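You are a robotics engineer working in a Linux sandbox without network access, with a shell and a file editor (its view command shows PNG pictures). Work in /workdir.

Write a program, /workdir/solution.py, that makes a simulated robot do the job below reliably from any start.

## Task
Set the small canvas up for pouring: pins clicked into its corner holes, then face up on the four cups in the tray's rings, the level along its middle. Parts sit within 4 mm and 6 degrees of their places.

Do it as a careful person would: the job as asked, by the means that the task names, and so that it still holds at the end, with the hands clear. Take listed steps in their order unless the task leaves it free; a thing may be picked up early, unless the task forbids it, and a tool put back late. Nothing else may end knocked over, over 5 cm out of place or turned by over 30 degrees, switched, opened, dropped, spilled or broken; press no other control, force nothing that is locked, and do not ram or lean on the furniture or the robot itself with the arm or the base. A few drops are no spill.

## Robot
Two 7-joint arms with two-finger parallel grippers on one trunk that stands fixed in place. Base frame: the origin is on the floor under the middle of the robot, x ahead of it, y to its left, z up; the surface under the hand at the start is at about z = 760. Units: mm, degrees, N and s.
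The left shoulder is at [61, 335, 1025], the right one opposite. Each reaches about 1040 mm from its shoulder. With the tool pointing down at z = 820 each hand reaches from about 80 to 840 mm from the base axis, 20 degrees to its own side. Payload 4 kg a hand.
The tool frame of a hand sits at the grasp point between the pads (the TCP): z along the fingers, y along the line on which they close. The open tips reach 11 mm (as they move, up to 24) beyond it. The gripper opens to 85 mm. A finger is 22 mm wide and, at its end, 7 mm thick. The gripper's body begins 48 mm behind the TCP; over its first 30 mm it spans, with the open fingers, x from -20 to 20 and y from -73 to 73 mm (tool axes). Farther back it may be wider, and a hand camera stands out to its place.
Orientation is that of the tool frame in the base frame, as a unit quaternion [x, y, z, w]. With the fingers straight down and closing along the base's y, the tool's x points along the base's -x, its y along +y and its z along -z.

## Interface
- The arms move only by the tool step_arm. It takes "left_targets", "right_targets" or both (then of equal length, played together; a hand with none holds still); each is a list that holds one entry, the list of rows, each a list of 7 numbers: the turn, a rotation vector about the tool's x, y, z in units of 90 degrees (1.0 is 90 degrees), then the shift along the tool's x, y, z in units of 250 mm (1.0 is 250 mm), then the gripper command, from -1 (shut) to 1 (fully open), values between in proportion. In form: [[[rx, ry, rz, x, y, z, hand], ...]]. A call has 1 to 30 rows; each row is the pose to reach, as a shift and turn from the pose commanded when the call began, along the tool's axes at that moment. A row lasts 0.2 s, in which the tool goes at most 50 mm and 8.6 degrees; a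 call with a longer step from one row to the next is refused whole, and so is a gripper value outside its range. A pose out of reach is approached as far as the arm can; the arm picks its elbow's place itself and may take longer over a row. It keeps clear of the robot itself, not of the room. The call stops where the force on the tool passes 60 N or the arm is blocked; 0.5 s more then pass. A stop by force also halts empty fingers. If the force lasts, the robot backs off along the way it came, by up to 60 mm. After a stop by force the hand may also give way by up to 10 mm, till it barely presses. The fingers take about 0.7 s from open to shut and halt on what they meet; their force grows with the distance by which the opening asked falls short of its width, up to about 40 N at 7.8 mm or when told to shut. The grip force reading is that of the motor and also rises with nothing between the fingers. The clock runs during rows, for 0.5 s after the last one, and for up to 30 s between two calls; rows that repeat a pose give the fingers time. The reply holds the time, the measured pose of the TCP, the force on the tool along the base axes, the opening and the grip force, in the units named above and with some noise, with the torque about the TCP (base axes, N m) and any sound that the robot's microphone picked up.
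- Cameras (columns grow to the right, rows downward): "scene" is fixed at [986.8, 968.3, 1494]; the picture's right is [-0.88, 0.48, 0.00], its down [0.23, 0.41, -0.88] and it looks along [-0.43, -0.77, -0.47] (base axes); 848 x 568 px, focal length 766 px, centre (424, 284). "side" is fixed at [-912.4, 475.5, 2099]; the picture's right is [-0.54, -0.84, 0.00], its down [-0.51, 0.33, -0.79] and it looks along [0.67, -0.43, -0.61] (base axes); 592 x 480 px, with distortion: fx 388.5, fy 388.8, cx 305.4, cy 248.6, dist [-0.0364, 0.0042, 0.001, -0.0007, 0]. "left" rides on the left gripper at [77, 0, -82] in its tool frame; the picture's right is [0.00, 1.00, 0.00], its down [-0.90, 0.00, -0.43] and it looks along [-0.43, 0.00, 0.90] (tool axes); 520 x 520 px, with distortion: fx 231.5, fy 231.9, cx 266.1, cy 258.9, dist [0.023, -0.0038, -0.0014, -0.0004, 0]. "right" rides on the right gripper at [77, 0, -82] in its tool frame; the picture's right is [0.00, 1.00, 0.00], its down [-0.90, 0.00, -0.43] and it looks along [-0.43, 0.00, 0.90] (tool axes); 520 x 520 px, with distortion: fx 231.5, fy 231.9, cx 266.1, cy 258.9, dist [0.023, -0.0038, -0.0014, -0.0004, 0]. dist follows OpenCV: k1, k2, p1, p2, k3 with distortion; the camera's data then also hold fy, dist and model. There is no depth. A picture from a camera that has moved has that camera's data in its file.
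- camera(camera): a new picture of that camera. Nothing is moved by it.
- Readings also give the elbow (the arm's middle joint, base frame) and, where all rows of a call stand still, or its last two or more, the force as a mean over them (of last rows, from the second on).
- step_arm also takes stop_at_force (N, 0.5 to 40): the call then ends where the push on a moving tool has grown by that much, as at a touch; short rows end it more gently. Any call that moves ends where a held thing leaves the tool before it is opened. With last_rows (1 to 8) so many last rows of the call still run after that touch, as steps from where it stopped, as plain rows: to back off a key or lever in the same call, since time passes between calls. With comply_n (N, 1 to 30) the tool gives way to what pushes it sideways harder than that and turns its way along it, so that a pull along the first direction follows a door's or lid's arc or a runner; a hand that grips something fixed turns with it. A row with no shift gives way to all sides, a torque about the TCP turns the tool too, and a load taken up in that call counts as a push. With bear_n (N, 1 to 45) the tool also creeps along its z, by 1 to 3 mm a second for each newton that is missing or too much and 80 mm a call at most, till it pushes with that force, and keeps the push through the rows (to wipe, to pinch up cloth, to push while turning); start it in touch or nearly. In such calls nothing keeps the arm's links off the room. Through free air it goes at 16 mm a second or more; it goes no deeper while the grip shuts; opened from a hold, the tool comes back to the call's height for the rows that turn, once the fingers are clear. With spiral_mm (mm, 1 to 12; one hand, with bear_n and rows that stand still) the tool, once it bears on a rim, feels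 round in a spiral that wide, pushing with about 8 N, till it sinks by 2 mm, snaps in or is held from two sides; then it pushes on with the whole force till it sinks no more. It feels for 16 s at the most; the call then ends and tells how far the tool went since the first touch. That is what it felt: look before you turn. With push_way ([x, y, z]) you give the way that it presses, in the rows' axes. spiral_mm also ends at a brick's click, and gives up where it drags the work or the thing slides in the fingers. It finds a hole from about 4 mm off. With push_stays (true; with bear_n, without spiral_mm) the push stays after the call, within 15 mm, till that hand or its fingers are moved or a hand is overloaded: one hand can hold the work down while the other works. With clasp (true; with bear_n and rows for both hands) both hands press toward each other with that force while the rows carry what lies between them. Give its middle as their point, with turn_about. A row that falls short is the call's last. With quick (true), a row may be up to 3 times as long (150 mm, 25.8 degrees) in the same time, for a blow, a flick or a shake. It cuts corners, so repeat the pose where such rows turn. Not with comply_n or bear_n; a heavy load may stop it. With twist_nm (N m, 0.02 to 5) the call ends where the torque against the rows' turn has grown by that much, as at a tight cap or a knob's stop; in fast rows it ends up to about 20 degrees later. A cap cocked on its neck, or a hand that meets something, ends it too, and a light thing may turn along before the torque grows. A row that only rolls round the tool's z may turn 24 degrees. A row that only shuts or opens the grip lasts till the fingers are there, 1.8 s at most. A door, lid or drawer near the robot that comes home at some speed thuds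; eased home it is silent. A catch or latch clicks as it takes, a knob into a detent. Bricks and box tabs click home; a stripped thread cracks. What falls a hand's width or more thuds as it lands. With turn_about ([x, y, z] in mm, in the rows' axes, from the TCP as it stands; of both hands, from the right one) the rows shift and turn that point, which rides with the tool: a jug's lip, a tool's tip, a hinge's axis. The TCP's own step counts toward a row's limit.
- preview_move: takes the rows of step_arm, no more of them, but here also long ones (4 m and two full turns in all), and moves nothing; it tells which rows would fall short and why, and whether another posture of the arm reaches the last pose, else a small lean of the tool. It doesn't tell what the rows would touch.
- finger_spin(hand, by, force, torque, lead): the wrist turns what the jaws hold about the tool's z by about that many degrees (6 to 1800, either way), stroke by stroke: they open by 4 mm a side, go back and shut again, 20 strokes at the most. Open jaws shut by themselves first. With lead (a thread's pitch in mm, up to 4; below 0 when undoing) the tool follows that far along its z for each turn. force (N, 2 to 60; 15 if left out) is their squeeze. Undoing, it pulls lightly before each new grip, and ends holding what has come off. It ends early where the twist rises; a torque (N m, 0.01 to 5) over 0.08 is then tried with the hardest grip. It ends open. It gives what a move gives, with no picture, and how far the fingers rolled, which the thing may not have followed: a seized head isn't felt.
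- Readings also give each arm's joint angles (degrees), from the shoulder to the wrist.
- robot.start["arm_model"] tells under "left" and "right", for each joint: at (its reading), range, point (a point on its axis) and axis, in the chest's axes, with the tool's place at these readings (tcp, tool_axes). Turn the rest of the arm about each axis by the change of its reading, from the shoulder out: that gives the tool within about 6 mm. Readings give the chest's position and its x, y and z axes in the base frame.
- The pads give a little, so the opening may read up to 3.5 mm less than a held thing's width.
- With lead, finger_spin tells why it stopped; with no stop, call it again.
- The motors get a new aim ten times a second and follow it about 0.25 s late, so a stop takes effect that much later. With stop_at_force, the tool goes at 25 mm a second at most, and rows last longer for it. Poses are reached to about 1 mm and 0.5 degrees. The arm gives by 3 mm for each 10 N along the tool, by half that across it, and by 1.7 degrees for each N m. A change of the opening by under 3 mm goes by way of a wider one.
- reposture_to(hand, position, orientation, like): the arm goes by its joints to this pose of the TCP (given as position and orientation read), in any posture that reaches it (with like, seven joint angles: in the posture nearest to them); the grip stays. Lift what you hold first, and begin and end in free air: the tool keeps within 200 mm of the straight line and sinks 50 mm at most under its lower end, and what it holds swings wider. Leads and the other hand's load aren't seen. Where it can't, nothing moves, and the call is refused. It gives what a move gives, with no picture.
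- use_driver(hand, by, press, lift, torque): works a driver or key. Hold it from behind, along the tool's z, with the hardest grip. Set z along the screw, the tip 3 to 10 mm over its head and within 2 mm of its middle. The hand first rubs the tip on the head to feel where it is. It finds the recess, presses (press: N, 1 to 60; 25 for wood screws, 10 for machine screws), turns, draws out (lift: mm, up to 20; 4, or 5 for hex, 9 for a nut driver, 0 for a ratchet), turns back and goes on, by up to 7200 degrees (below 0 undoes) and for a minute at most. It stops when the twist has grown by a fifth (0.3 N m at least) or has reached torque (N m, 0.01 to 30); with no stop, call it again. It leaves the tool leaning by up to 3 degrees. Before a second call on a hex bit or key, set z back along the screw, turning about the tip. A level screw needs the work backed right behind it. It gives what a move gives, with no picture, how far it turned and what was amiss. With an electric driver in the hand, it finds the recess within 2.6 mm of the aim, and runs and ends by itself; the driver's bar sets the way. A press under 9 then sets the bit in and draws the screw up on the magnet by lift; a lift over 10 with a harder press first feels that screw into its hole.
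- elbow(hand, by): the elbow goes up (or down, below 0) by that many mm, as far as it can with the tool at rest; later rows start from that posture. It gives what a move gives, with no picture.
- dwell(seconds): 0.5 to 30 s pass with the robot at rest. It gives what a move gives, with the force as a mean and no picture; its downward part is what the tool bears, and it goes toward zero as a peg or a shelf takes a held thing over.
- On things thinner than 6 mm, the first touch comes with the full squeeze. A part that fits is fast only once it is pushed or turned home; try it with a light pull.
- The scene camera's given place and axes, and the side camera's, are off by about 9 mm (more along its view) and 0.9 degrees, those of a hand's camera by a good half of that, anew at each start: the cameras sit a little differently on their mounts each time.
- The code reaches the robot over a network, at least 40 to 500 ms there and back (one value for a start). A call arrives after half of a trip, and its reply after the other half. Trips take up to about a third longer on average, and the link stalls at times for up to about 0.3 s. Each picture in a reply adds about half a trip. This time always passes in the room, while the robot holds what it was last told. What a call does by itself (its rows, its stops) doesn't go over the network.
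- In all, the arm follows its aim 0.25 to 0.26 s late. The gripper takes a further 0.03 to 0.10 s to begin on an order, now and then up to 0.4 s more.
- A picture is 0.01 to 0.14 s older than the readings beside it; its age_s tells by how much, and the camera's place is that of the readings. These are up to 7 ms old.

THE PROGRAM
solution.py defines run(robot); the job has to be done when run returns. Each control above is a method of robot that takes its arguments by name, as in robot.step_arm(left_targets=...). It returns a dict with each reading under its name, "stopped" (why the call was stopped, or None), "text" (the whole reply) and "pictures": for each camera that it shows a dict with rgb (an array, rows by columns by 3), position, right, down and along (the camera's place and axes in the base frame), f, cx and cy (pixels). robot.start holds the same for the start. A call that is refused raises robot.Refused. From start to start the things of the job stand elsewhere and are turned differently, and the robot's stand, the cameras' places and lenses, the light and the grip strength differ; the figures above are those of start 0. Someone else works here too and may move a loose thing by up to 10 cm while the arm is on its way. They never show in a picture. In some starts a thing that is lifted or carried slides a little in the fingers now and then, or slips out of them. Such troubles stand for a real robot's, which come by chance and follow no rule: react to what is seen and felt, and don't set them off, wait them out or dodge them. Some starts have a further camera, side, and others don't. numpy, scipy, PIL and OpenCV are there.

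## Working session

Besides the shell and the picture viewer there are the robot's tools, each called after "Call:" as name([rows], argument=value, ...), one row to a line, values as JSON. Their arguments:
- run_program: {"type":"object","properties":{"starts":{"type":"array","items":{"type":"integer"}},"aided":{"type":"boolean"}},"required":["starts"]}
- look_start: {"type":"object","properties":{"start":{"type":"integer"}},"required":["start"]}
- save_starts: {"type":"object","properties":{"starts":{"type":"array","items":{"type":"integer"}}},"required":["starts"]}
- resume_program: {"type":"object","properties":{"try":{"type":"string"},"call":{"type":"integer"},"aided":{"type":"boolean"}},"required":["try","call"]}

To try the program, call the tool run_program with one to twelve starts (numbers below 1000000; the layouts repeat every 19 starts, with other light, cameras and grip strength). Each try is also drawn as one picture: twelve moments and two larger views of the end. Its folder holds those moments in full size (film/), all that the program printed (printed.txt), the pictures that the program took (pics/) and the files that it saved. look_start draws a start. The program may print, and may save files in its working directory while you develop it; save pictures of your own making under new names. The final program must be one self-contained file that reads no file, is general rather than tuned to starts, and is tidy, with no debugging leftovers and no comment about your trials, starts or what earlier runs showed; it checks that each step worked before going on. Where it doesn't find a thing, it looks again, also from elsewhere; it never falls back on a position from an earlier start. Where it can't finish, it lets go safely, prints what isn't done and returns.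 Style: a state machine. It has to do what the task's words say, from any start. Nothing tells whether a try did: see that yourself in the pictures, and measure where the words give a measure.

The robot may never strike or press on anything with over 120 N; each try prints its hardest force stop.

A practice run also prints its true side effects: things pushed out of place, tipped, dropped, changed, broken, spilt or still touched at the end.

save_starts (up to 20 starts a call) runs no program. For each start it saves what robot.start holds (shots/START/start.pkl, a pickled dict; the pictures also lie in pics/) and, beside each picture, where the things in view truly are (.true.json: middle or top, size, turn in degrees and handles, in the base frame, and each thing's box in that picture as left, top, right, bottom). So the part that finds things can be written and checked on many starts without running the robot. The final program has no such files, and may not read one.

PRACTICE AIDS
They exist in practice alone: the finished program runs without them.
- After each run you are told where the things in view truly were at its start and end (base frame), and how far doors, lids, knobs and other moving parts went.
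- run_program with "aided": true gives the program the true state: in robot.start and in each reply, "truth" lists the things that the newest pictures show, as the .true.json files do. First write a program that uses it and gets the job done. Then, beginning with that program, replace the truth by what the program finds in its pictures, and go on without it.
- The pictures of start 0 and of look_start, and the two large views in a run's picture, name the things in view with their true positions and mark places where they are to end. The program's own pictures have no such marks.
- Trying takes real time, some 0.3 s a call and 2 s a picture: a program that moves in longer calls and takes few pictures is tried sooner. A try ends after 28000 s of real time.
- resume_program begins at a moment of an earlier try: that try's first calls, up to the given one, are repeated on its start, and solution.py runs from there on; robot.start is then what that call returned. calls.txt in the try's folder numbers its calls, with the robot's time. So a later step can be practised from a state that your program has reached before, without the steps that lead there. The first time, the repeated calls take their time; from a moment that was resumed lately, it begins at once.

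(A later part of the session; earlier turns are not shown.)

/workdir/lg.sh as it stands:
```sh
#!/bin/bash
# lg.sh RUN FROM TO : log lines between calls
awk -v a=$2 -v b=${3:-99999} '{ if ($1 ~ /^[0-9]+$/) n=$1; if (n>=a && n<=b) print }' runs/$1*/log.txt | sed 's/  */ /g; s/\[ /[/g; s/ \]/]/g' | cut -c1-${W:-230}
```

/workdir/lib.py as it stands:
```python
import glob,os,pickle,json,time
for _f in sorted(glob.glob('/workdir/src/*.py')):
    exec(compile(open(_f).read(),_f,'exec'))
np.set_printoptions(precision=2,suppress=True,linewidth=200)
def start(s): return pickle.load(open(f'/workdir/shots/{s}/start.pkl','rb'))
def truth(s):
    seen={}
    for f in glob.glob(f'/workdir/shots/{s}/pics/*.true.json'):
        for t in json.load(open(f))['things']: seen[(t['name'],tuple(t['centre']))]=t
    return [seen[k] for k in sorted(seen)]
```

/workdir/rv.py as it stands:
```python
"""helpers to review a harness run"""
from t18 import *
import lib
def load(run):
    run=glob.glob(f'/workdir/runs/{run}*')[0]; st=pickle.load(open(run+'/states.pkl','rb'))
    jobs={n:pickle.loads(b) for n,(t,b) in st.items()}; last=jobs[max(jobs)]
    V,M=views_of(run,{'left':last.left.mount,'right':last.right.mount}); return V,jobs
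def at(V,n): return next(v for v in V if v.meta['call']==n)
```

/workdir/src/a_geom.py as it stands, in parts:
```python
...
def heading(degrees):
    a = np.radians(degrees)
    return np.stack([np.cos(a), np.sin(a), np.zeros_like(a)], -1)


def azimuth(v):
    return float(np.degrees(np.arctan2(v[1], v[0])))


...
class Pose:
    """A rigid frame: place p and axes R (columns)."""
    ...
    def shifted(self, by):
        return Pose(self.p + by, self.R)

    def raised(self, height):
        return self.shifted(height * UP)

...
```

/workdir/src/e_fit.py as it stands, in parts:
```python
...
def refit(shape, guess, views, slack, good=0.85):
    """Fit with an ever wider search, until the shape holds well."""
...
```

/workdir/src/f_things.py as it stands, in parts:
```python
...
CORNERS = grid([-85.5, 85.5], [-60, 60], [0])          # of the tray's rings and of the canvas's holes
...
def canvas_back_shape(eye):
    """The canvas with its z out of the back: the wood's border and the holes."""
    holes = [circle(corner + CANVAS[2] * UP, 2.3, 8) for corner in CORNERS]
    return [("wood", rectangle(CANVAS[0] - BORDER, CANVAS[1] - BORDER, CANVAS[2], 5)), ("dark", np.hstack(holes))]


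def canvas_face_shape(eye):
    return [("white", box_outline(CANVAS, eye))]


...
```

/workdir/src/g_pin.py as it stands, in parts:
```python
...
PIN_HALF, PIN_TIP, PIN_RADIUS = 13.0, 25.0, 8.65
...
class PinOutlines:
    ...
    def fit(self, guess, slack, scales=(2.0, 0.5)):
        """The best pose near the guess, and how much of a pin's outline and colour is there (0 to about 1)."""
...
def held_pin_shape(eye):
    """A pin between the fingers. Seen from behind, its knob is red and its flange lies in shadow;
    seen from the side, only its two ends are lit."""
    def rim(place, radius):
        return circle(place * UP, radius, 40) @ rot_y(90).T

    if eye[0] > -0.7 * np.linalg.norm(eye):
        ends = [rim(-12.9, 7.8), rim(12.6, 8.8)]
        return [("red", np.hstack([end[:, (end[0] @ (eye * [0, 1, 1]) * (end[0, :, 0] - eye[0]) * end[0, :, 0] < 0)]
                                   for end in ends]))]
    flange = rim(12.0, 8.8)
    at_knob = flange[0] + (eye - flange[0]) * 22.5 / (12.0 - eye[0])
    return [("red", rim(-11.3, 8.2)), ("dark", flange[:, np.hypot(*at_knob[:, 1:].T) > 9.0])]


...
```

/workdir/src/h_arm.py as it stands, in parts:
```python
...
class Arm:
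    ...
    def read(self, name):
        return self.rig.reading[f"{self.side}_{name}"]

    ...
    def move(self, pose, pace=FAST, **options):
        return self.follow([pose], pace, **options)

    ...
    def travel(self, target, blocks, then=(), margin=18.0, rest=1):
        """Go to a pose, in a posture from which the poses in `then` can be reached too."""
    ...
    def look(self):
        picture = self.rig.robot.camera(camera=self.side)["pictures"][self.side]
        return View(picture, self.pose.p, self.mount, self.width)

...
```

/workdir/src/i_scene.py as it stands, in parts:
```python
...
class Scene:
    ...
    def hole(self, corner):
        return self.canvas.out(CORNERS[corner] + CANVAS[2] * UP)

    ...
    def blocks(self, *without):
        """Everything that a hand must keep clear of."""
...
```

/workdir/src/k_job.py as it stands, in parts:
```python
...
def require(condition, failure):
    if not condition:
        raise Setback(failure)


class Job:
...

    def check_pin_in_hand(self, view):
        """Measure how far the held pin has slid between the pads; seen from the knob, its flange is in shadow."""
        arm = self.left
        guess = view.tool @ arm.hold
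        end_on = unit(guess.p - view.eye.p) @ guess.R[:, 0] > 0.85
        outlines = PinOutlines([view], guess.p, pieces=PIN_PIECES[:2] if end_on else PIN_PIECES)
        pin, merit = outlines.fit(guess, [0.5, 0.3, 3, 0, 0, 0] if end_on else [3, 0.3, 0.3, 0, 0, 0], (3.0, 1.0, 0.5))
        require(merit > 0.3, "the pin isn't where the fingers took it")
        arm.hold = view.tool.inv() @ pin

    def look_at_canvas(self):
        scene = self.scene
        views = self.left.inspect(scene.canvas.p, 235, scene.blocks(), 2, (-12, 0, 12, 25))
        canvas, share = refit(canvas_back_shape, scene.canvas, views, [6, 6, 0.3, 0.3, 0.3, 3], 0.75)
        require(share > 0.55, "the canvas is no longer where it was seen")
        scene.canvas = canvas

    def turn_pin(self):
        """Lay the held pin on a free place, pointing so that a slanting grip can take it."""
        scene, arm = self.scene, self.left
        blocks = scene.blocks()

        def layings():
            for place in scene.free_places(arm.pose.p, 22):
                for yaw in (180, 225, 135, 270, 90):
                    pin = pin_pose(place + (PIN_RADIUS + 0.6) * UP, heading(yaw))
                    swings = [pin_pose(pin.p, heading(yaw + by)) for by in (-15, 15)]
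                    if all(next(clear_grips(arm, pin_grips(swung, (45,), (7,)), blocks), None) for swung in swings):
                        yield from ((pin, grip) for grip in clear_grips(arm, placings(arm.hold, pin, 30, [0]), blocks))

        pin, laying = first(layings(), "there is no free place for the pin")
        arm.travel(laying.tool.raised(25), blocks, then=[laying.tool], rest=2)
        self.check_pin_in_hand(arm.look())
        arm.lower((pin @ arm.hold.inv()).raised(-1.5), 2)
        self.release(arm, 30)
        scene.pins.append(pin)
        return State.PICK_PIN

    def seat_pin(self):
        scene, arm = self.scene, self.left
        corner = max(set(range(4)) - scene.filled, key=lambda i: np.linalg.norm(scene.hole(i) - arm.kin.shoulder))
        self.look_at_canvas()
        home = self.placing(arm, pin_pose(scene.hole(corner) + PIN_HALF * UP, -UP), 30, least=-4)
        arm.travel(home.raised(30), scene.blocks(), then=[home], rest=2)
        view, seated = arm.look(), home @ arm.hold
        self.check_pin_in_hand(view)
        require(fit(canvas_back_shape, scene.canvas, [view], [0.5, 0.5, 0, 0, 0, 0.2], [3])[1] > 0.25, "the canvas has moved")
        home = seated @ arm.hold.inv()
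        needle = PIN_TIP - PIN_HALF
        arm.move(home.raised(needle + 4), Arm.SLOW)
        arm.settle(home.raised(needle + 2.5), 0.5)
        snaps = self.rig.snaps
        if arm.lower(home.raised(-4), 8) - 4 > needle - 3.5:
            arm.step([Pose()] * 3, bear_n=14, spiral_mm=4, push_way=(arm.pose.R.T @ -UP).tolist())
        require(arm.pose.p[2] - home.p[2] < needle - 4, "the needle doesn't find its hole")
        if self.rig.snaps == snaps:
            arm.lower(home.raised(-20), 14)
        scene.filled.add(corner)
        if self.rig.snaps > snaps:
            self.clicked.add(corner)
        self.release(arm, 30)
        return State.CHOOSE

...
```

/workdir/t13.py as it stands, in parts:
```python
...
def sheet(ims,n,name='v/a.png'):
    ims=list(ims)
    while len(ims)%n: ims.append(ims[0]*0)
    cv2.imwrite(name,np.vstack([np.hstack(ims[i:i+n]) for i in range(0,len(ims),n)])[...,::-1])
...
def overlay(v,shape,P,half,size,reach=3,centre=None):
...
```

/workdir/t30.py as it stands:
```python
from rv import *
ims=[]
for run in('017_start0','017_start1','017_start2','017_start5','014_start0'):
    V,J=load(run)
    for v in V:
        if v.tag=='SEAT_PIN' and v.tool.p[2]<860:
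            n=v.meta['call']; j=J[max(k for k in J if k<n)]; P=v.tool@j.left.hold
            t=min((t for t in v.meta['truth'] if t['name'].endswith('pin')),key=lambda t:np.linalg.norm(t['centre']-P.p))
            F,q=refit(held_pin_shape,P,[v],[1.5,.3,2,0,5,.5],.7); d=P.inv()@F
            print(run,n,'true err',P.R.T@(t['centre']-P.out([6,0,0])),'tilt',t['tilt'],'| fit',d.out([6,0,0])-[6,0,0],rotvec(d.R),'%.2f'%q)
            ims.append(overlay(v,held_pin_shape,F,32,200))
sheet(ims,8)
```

View /workdir/start0/pics/000_scene.png

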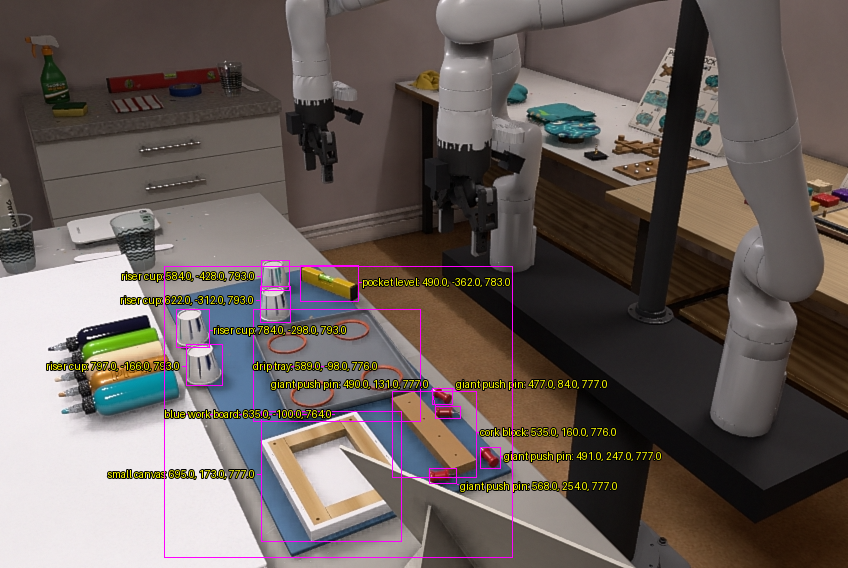

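```bash
cd /workdir; python - <<'E'
import re
p='src/g_pin.py'; s=open(p).read()
s=s.replace("* end[0, :, 0] < 0)]\n","* end[0, :, 0] > 0)]\n")
open(p,'w').write(s)
p='src/k_job.py'; s=open(p).read()
a=s.index("    def check_pin_in_hand"); b=s.index("    def look_at_canvas")
s=s[:a]+'''    def look_at_load(self, arm, view, shape, slack, good):
        """Measure how far the held thing has slid between the pads. Tells whether it was seen well enough."""
        thing, share = refit(shape, view.tool @ arm.hold, [view], slack, good + 0.15)
        if share > good:
            arm.hold = view.tool.inv() @ thing
        return share > good

'''+s[b:]
s=s.replace("self.check_pin_in_hand(arm.look())","self.look_at_load(arm, arm.look(), held_pin_shape, [1, 0.3, 0.5, 0, 0, 0], 0.6)")
a=s.index("        arm.travel(home.raised(30), scene.blocks(), then=[home], rest=2)\n        view, seated"); b=s.index("        needle = PIN_TIP")
s=s[:a]+'''        upright = home.R @ arm.hold.R
        arm.travel(home.shifted(34 * UP - 42 * heading(azimuth(home.R[:, 2]))), scene.blocks(), then=[home], rest=2)
        view = arm.look()
        self.look_at_load(arm, view, held_pin_shape, [0.5, 0.3, 2, 0, 3, 0.3], 0.6)
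        scene.canvas, share = fit(corner_shape(corner), scene.canvas, [view], [1, 1, 0, 0, 0, 0.1], (4, 2))
        require(share > 0.35, "the canvas has moved")
        home = Pose(scene.hole(corner) + PIN_HALF * UP, upright) @ arm.hold.inv()
        arm.move(home.raised(32), Arm.CARRY, rest=0)
'''+s[b:]
open(p,'w').write(s)
p='src/f_things.py'; s=open(p).read()
s=s.replace('''def canvas_face_shape''','''def corner_shape(corner):
    """The part of the canvas's back round one of its holes."""
    return lambda eye: [(tone, edge[:, np.linalg.norm(edge[0] - CORNERS[corner], axis=1) < 50])
                        for tone, edge in canvas_back_shape(eye)]


def canvas_face_shape''')
open(p,'w').write(s)
E
python t30.py 2>&1 | tail -20
```

```text
017_start0 195 true err [ 0.15 -0.31  0.35] tilt 0 | fit [-1.22  0.04  0.31] [ 0.   -1.28 -0.02] 1.00
017_start1 72 true err [ 0.03 -0.1  -0.34] tilt 1 | fit [-1.3   0.03 -0.24] [ 0.   -2.08  0.01] 1.00
017_start1 103 true err [0.1  0.17 1.19] tilt 0 | fit [-0.89 -0.02  1.39] [ 0.   -2.21 -0.02] 1.00
017_start1 133 true err [ 0.3  -0.22  0.61] tilt 0 | fit [-0.98 -0.02  0.87] [-0.   -2.14  0.  ] 1.00
017_start1 160 true err [-0.56  0.52  0.57] tilt 6 | fit [-0.4   0.07  1.12] [0.   7.04 0.01] 1.00
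017_start1 191 true err [-0.78  0.04  0.04] tilt 6 | fit [-0.37  0.02  1.4 ] [-0.    7.34  0.  ] 1.00
017_start2 72 true err [-0.19 -0.16  0.9 ] tilt 1 | fit [-0.75  0.08  0.65] [-0.   -0.11  0.05] 1.00
017_start2 105 true err [0.51 0.05 0.04] tilt 1 | fit [-0.93  0.01  0.18] [ 0.   -0.38  0.06] 1.00
017_start2 136 true err [ 0.11  0.18 -0.3 ] tilt 1 | fit [-0.87  0.    0.32] [ 0.   -0.41  0.04] 1.00
017_start2 167 true err [ 1.16 -0.15  0.28] tilt 0 | fit [-0.82 -0.02  0.26] [ 0.   -0.36  0.01] 1.00
017_start2 198 true err [ 0.33  0.22 -0.2 ] tilt 0 | fit [-0.69 -0.04  0.2 ] [-0.   -0.33  0.01] 1.00
017_start5 68 true err [-0.27 -0.09  0.56] tilt 1 | fit [-0.9   0.04  0.05] [ 0.   -1.12 -0.01] 0.96
017_start5 100 true err [ 0.5   0.21 -0.26] tilt 1 | fit [-0.41  0.13 -0.69] [0.   0.14 0.  ] 1.00
017_start5 131 true err [-0.36 -0.4   0.4 ] tilt 1 | fit [-0.45  0.02  0.01] [0.   0.22 0.01] 1.00
017_start5 161 true err [-0.33  0.13  0.58] tilt 1 | fit [-0.38 -0.02 -0.02] [0.  0.3 0. ] 1.00
017_start5 191 true err [-0.23 -0.3   0.69] tilt 1 | fit [-0.4  -0.04 -0.03] [-0.    0.3  -0.02] 1.00
014_start0 70 true err [-0.44 -0.07 -0.32] tilt 1 | fit [-1.    0.01  0.07] [-0.   -1.36 -0.06] 1.00
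014_start0 96 true err [ 0.13 -0.66  1.09] tilt 2 | fit [-1.1  -0.    0.62] [-0.   -0.09 -0.05] 0.93
014_start0 144 true err [-0.25  0.09  2.12] tilt 2 | fit [-0.33  0.08  1.2 ] [-0.    1.01  0.03] 1.00
014_start0 199 true err [ 1.24  0.34 -1.15] tilt 1 | fit [-0.35  0.04 -0.87] [ 0.   -0.25 -0.09] 1.00
```

View /workdir/v/a.png

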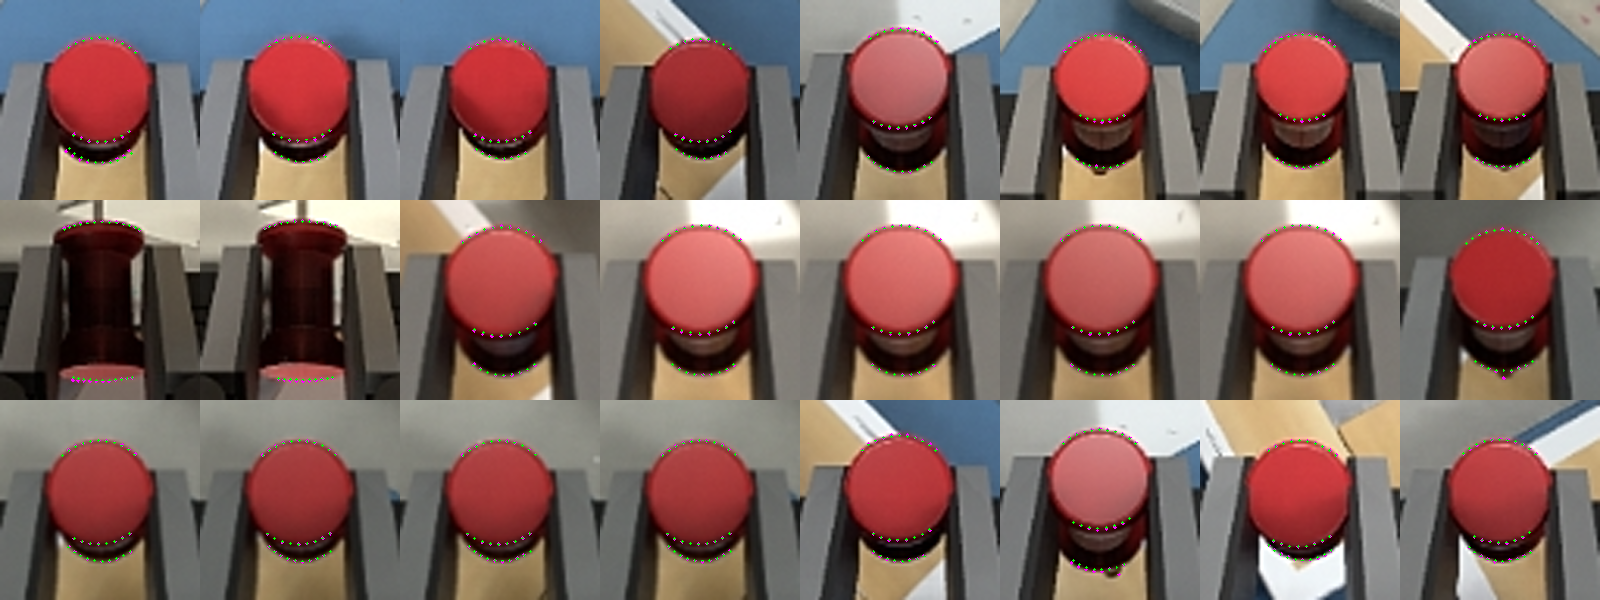

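Call:
run_program(starts=[0,2], aided=true)

```text
start 0: the program ran to its end; ended at 867 s after 423 calls; force stops 0; side effects: small canvas is still touched; picture: runs/018_start0/film.png
truly, at the start (base frame, mm): drip tray middle [589.0, -98.0, 776.0], turned 84.0 degrees; riser cup middle [622.0, -312.0, 793.0], turned -63.0 degrees; riser cup middle [584.0, -428.0, 793.0], turned 99.0 degrees; riser cup middle [797.0, -166.0, 793.0], turned -78.0 degrees; riser cup middle [784.0, -298.0, 793.0], turned -71.0 degrees; small canvas middle [695.0, 173.0, 777.0], turned -90.0 degrees; pocket level middle [490.0, -362.0, 783.0], turned 114.0 degrees; giant push pin middle [477.0, 84.0, 777.0], turned -164.0 degrees; giant push pin middle [490.0, 131.0, 777.0], turned 60.0 degrees; giant push pin middle [568.0, 254.0, 777.0], turned 70.0 degrees; giant push pin middle [491.0, 247.0, 777.0], turned -179.0 degrees; cork block middle [535.0, 160.0, 776.0], turned -90.0 degrees; blue work board middle [635.0, -100.0, 764.0], turned -90.0 degrees
truly, at the end (base frame, mm): drip tray middle [589.0, -98.0, 776.0], turned 84.0 degrees; riser cup middle [657.0, -19.0, 797.0], turned -63.0 degrees; riser cup middle [521.0, -178.0, 797.0], turned 101.0 degrees; riser cup middle [641.0, -189.0, 797.0], turned -78.0 degrees; riser cup middle [538.0, -8.0, 797.0], turned -70.0 degrees; small canvas middle [398.0, -413.0, 954.0], turned 7.0 degrees; pocket level middle [490.0, -362.0, 783.0], turned 114.0 degrees; giant push pin middle [336.0, -429.0, 870.0], turned 0.0 degrees; giant push pin middle [456.0, -429.0, 868.0], turned 0.0 degrees; giant push pin middle [460.0, -429.0, 1038.0], turned 0.0 degrees; giant push pin middle [340.0, -429.0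, 1041.0], turned 0.0 degrees; pour stand leaflet middle [625.0, 570.0, 893.0], turned -60.0 degrees; cork block middle [535.0, 160.0, 776.0], turned -90.0 degrees
truly, parts that move: dark blue paint bottle nozzle turns from 0 (shut) to 180 (open) degrees: 0 at the start, 0 to 0 on the way, 0 at the end
353 LAY_CANVAS: the tray is no longer where it was seen
380 SURVEY: the canvas isn't in sight
401 SURVEY: the canvas isn't in sight
423 SURVEY: the canvas isn't in sight
calls 423 setbacks 4 real 768

start 2: the program ran to its end; ended at 806 s after 411 calls; force stops 0; side effects: small canvas is still touched; picture: runs/018_start2/film.png
truly, at the start (base frame, mm): drip tray middle [570.0, 0.0, 776.0], turned -90.0 degrees; riser cup middle [560.0, -219.0, 793.0], turned -177.0 degrees; riser cup middle [575.0, -308.0, 793.0], turned 93.0 degrees; riser cup middle [693.0, -300.0, 793.0], turned 80.0 degrees; riser cup middle [588.0, -405.0, 790.0], turned -9.0 degrees; small canvas middle [629.0, 285.0, 777.0], turned -82.0 degrees; pocket level middle [433.0, -301.0, 783.0], turned -82.0 degrees; giant push pin middle [355.0, 207.0, 771.0], turned -121.0 degrees; giant push pin middle [400.0, 114.0, 777.0], turned -147.0 degrees; giant push pin middle [396.0, 28.0, 777.0], turned -108.0 degrees; giant push pin middle [405.0, 405.0, 769.0], turned -109.0 degrees; cork block middle [435.0, 260.0, 776.0], turned -90.0 degrees; blue work board middle [535.0, 0.0, 764.0], turned -90.0 degrees; teal paint bottle middle [824.0, 92.0, 870.0], turned -91.0 degrees; gold paint bottle middle [823.0, 47.0, 870.0], turned -91.0 degrees; cream paint bottle middle [824.0, 3.0, 870.0], turned -91.0 degrees
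truly, at the end (base frame, mm): drip tray middle [570.0, 0.0, 776.0], turned -90.0 degrees; riser cup middle [630.0, 86.0, 797.0], turned -176.0 degrees; riser cup middle [629.0, -86.0, 797.0], turned 93.0 degrees; riser cup middle [510.0, 86.0, 797.0], turned 80.0 degrees; riser cup middle [509.0, -86.0, 797.0], turned -10.0 degrees; small canvas middle [399.0, -411.0, 960.0], turned -164.0 degrees; pocket level middle [433.0, -301.0, 783.0], turned -82.0 degrees; giant push pin middle [338.0, -427.0, 1045.0], turned -1.0 degrees; giant push pin middle [458.0, -427.0, 1046.0], turned 0.0 degrees; giant push pin middle [339.0, -426.0, 874.0], turned 0.0 degrees; giant push pin middle [459.0, -426.0, 875.0], turned 180.0 degrees; cork block middle [435.0, 260.0, 776.0], turned -90.0 degrees; pour stand leaflet middle [540.0, 673.0, 893.0], turned -60.0 degrees; paint cup middle [710.0, -575.0, 816.0], turned -70.0 degrees
344 LAY_CANVAS: the tray is no longer where it was seen
367 SURVEY: the canvas isn't in sight
389 SURVEY: the canvas isn't in sight
411 SURVEY: the canvas isn't in sight
calls 411 setbacks 4 real 703
```

```bash
cd /workdir; grep -n "==" runs/018_start0/log.txt | tr '\n' ' '; echo; W=200 ./lg.sh 018_start0 312 358
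```

```text
1:== 0 SURVEY real 0 62:== 49 CHOOSE real 96 63:== 49 PICK_PIN real 96 80:== 63 SEAT_PIN real 121 106:== 82 CHOOSE real 150 107:== 82 PICK_PIN real 150 127:== 99 SEAT_PIN real 174 152:== 117 CHOOSE real 203 153:== 117 PICK_PIN real 203 170:== 131 TURN_PIN real 223 179:== 137 PICK_PIN real 233 196:== 151 SEAT_PIN real 253 221:== 169 CHOOSE real 278 222:== 169 PICK_PIN real 278 237:== 181 TURN_PIN real 295 246:== 187 PICK_PIN real 305 262:== 200 SEAT_PIN real 322 285:== 216 CHOOSE real 345 286:== 216 PICK_CUP real 345 305:== 232 PLACE_CUP real 364 324:== 246 CHOOSE real 382 325:== 246 PICK_CUP real 382 339:== 257 PLACE_CUP real 397 355:== 268 CHOOSE real 412 356:== 268 PICK_CUP real 412 374:== 283 PLACE_CUP real 429 391:== 295 CHOOSE real 447 392:== 295 PICK_CUP real 447 407:== 307 PLACE_CUP real 463 425:== 320 CHOOSE real 480 426:== 320 LIFT_CANVAS real 480 444:== 335 PASS_CANVAS real 501 460:== 348 LAY_CANVAS real 552 471:== 353 RECOVER real 572 474:== 355 SURVEY real 576 513:== 380 RECOVER real 654 515:== 381 SURVEY real 660 549:== 401 RECOVER real 711 551:== 402 SURVEY real 715 586:== 423 GIVE_UP real 768 587:== END 423 
312 step r 2 t632 [519.6 -176.8 834.7] yaw0 z1 F [0.8 -0.1 -0.4] w 47.3 19.2 [38 40 31 97 -25 50 3] 
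313 step r 2 t634 [519.6 -176.9 834.6] yaw0 z1 F [0.4 -0.9 -0.1] w 47.3 18.6 [38 40 31 97 -25 50 3] 
314 step r 3 t635 [520.6 -178. 824.8] yaw0 z1 F [-0.3 -0.2 0.7] w 47.3 19.1 [38 40 30 98 -25 48 4] 3 : as much as was asked 
315 step r 3 t637 [520.7 -178. 824.8] yaw0 z1 F [-0. -0.1 0.1] w 62.6 0.0 [38 40 30 98 -25 48 4] 
316 step r 3 t638 [520. -178. 876.2] yaw0 z1 F [-0.8 0.4 0.1] w 62.6 0.1 [39 36 32 95 -22 55 1] 
317 step r 6 t640 [468. -197.7 919.1] yaw20 z0 F [-0.2 0. -0.] w 62.6 0.1 [38 25 28 102 -14 56 16] 
318 camera right #78 PLACE_CUP
319 step r 15 t645 [520.8 -178.5 932.7] yaw-40 z25 F [0. 0.2 -0.1] w 62.6 0.0 [24 44 34 74 -37 92 -27] 
320 camera right #79 PLACE_CUP
 > fit_cup [<521.2 -178.1 797.4 y0.3 e-0.0 z0.2> 0.87]
== 320 CHOOSE real 480
== 320 LIFT_CANVAS real 480
321 step r 15 t649 [401.2 -409.9 1060.2] yaw-0 z0 F [0.7 -0.9 0.2] w 62.6 0.0 [19 6 36 98 -4 77 18] 
322 step l 11 t653 [641.5 189.4 930.2] yaw-20 z0 F [0.3 -0.6 -0.2] w 29.9 0.0 [20 45 13 62 -10 74 12] 
323 camera left #80 LIFT_CANVAS
324 step l 19 t658 [679.9 283.1 892.8] yaw-81 z25 F [-0.2 0.1 -0.2] w 29.9 0.2 [-14 50 -12 65 -17 66 94] 
325 camera left #81 LIFT_CANVAS
 > refit canvas_back_shape from <694.8 171.6 777.3 y90.0 e0.1 z0.1> [<694.9 171.0 777.5 y90.1 e-0.1 z0.1> 0.74]
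326 step l 8 t662 [630.9 170.6 843.8] yaw-90 z0 F [-0.1 -0.5 -0.1] w 49.9 0.1 [15 49 -1 69 1 62 74] 
327 camera left #82 LIFT_CANVAS
 > fit canvas_back_shape from <694.9 171.0 777.5 y90.1 e-0.1 z0.1> [<694.2 170.3 777.5 y90.1 e-0.1 z0.1> 0.77]
328 step l 5 t665 [635.6 170.4 808.7] yaw-90 z0 F [-0.1 -0.2 -0.1] w 49.9 0.0 [15 52 0 70 0 58 75] 
329 step l 2 t666 [635.8 170.3 810.4] yaw-90 z0 F [-1.4 0.2 -0.2] w 49.9 0.1 [16 52 0 70 0 58 75] 
330 step l 2 t667 [635. 171. 810.3] yaw-90 z0 F [-1. 0.2 -0.5] w 49.9 0.0 [15 51 0 71 0 57 75] 
331 step l 3 t669 [634.5 170.5 797.6] yaw-90 z0 F [-0.2 0. -0.4] w 49.9 0.1 [16 53 0 71 0 56 74] 
332 step l 2 t670 [636.5 171.6 796.9] yaw-90 z0 F [-0.1 0.3 -0.3] w 49.9 0.0 [15 53 0 71 0 57 75] 
333 step l 2 t672 [634.2 171.4 796.4] yaw-90 z0 F [0.9 0.7 0.2] w 49.9 0.1 [15 53 0 71 0 56 75] 
334 step l 3 t673 [634.6 171.5 796.7] yaw-90 z0 F [-0. 0.2 1.3] w 32.1 40.1 [15 53 0 71 0 56 75] 
335 step l 3 t675 [633.4 171.3 809.1] yaw-90 z0 F [0.1 0.3 -1.7] w 32.1 40.0 [15 52 0 71 0 58 75] 
== 335 PASS_CANVAS real 501
336 step l 12 t678 [596.5 150.2 962.8] yaw-90 z0 F [-0.2 -0.1 -1.] w 32.1 39.6 [18 39 -1 66 1 75 71] 
337 step r 19 t683 [534.7 -202.9 998.7] yaw-87 z42 F [0.4 -0.4 0.5] w 56.5 0.0 [14 41 39 79 -55 101 -53] 
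338 step r 19 t688 [653.7 -18.6 944.2] yaw-180 z90 F [0.4 -0.2 -0.3] w 56.5 0.1 [7 68 14 72 -100 99 -132] 
339 camera left #83 PASS_CANVAS
 T held canvas err(own axes) [0.81 0.47 -0.36] true yaw/tilt -89.0 0 mine <656.5 150.2 943.4 y90.2 e-0.1 z0.1>
 > refit canvas_back_shape from <656.5 150.2 943.4 y90.3 e-0.0 z0.1> [<656.1 149.9 943.5 y90.4 e0.2 z0.5> 0.79]
340 step r 3 t690 [655. 14.6 944.2] yaw-180 z90 F [0.2 0.5 0.4] w 56.5 0.0 [10 69 14 71 -102 97 -132] 
341 step r 5 t692 [657.9 50.3 942.9] yaw-180 z90 F [-0.3 0.4 -0.1] w 56.5 0.0 [13 69 12 69 -104 93 -133] 
342 step r 3 t694 [658. 50.2 942.9] yaw-180 z90 F [-0.2 -0.1 -0.1] w 17.8 39.2 [13 69 12 69 -104 93 -133] 
343 step l 3 t696 [596.5 150.3 962.8] yaw-90 z0 F [0.2 0. -0.4] w 50.4 0.0 [18 39 -1 66 1 75 71] 
344 step l 4 t698 [594.9 152.9 1035.5] yaw-90 z0 F [1. -0.7 -0.1] w 50.4 0.1 [18 36 -1 57 1 87 71] 
345 step l 13 t701 [487.5 292.3 1062.5] yaw-41 z0 F [0.2 0.6 0.2] w 50.4 0.0 [12 16 9 84 -3 80 38] 
346 step l 12 t704 [401.5 407.4 1057.2] yaw0 z0 F [0.8 -0.8 0.2] w 50.4 0.0 [4 6 19 99 -2 76 16] 
347 step r 15 t708 [658.9 49.9 940.] yaw-7 z90 F [-0.3 -0.1 -0.4] w 17.8 39.3 [16 70 21 68 -109 98 -42] 
348 step r 14 t712 [658.5 51.6 941.1] yaw0 z90 F [0. 0.2 -0.2] w 17.8 40.0 [21 72 30 69 -117 104 42] 
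== 348 LAY_CANVAS real 552
349 step r 14 t716 [577.6 -196. 878.4] yaw-5 z90 F [0.6 0.4 0.6] w 17.8 39.9 [-16 70 7 87 -81 101 69] 
350 step l 13 t719 [544.8 -22.7 1039.4] yaw-60 z12 F [0.2 -0.9 0.1] w 50.4 0.1 [31 33 -3 64 -4 73 27] 
351 camera left #84 LAY_CANVAS
 T held canvas err(own axes) [0.86 -0.23 -0.23] true yaw/tilt -96.0 180 mine <588.2 -96.9 878.8 y84.6 e-0.0 z179.9>
352 step l 20 t725 [560.5 -105.6 1061.8] yaw-160 z25 F [-0.2 0.1 0.2] w 50.4 0.1 [48 46 -11 40 32 88 105] 
353 camera left #85 LAY_CANVAS
 T held canvas err(own axes) [0.56 -0.2 -0.23] true yaw/tilt -96.0 180 mine <588.2 -96.6 878.8 y84.6 e-0.0 z179.9>
 > refit canvas_face_shape from <588.2 -96.6 878.8 y84.6 e-0.0 z179.9> [<588.2 -96.2 877.7 y84.3 e-0.0 z179.8> 0.92]
 > refit tray_shape from <588.9 -98.0 776.0 y84.5 e0.0 z0.0> [<588.8 -98.2 776.0 y84.2 e0.0 z0.0> 0.08]
!! LAY_CANVAS: the tray is no longer where it was seen
== 353 RECOVER real 572
354 step l 3 t727 [560.6 -105.5 1062.1] yaw-160 z25 F [-0.1 -0. 0.2] w 64.4 0.0 [48 46 -11 40 32 88 105] 
355 step r 3 t729 [577.2 -197.9 927.8] yaw-5 z90 F [0.3 1. -0.1] w 17.8 40.1 [-16 64 6 90 -80 101 66] 
== 355 SURVEY real 576
356 step l 16 t733 [458.1 218.6 1059.4] yaw-62 z11 F [0.2 0.2 -0.1] w 64.4 0.1 [29 14 7 89 9 76 39] 
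357 step l 16 t737 [398. 409.6 1058.6] yaw0 z0 F [0.7 -0.3 0.4] w 64.4 0.1 [8 6 24 99 -2 76 16] 
358 step r 14 t740 [494.1 -298.6 1015.1] yaw11 z53 F [0. 0.6 -2.6] w 17.8 39.7 [-15 40 12 78 -43 104 40] 
```

View /workdir/runs/018_start0/film.png

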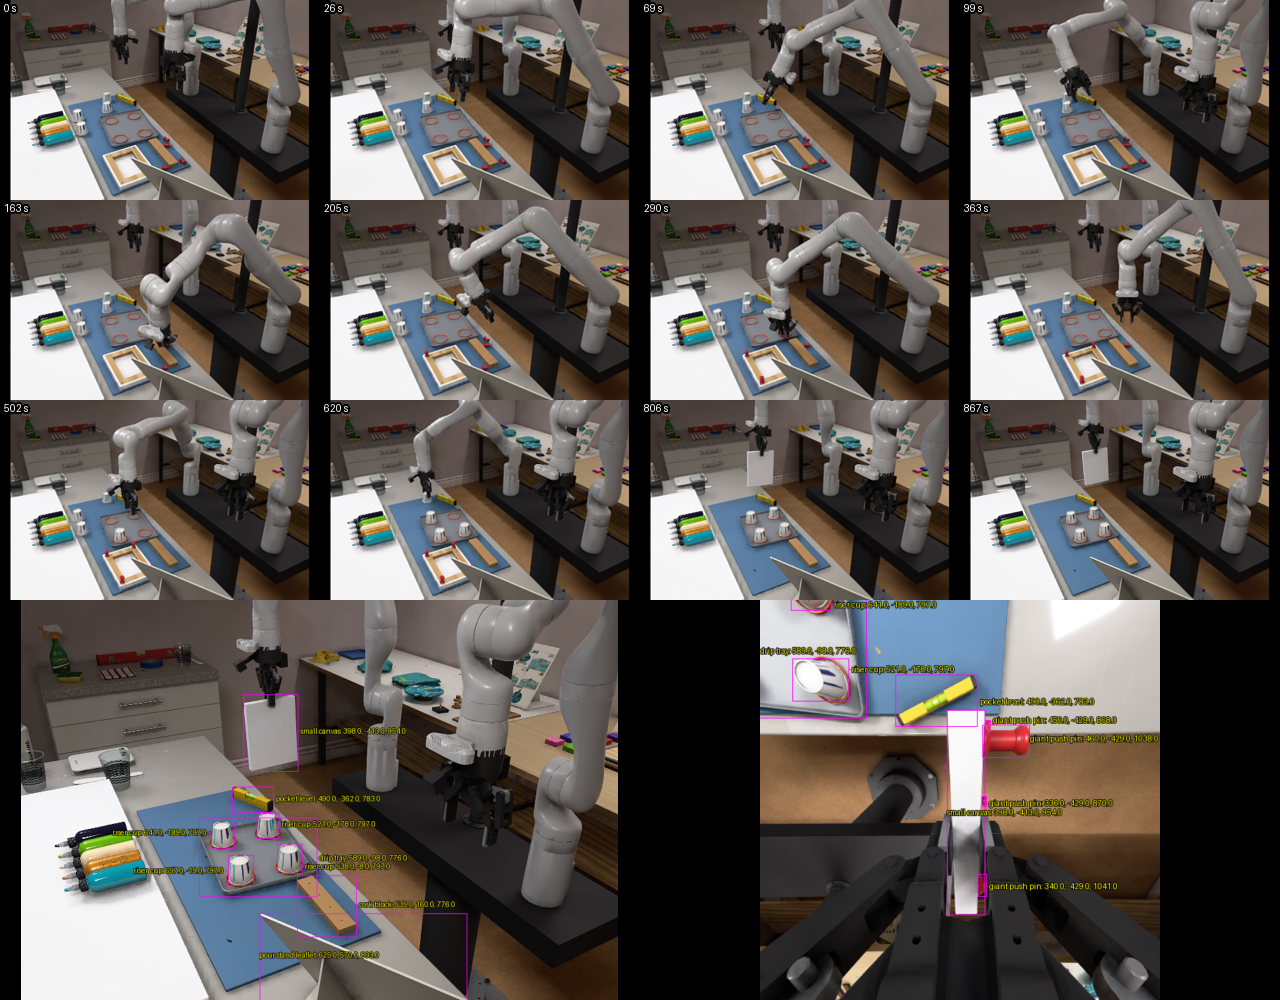

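```bash
cd /workdir; cat > t31.py <<'E'
from rv import *
ims=[]
for run in('018_start0','018_start2'):
    V,J=load(run); n=[k for k in J if J[k].state.name=='LAY_CANVAS'][0]; j=J[n]
    vs=[v for v in V if v.tag=='LAY_CANVAS']
    o=vs[0].meta['other']; P=Pose(o['right_position'],Rotation.from_quat(o['right_orientation']).as_matrix())@j.right.hold
    F,q=refit(canvas_face_shape,P,vs,[4,4,2,2,2,3],.7); print(q)
    ims+=[overlay(v,canvas_face_shape,F,170,600) for v in vs]
sheet(ims,2)
E
python t31.py
```

```text
0.9172535538673401
0.9739130139350891
```

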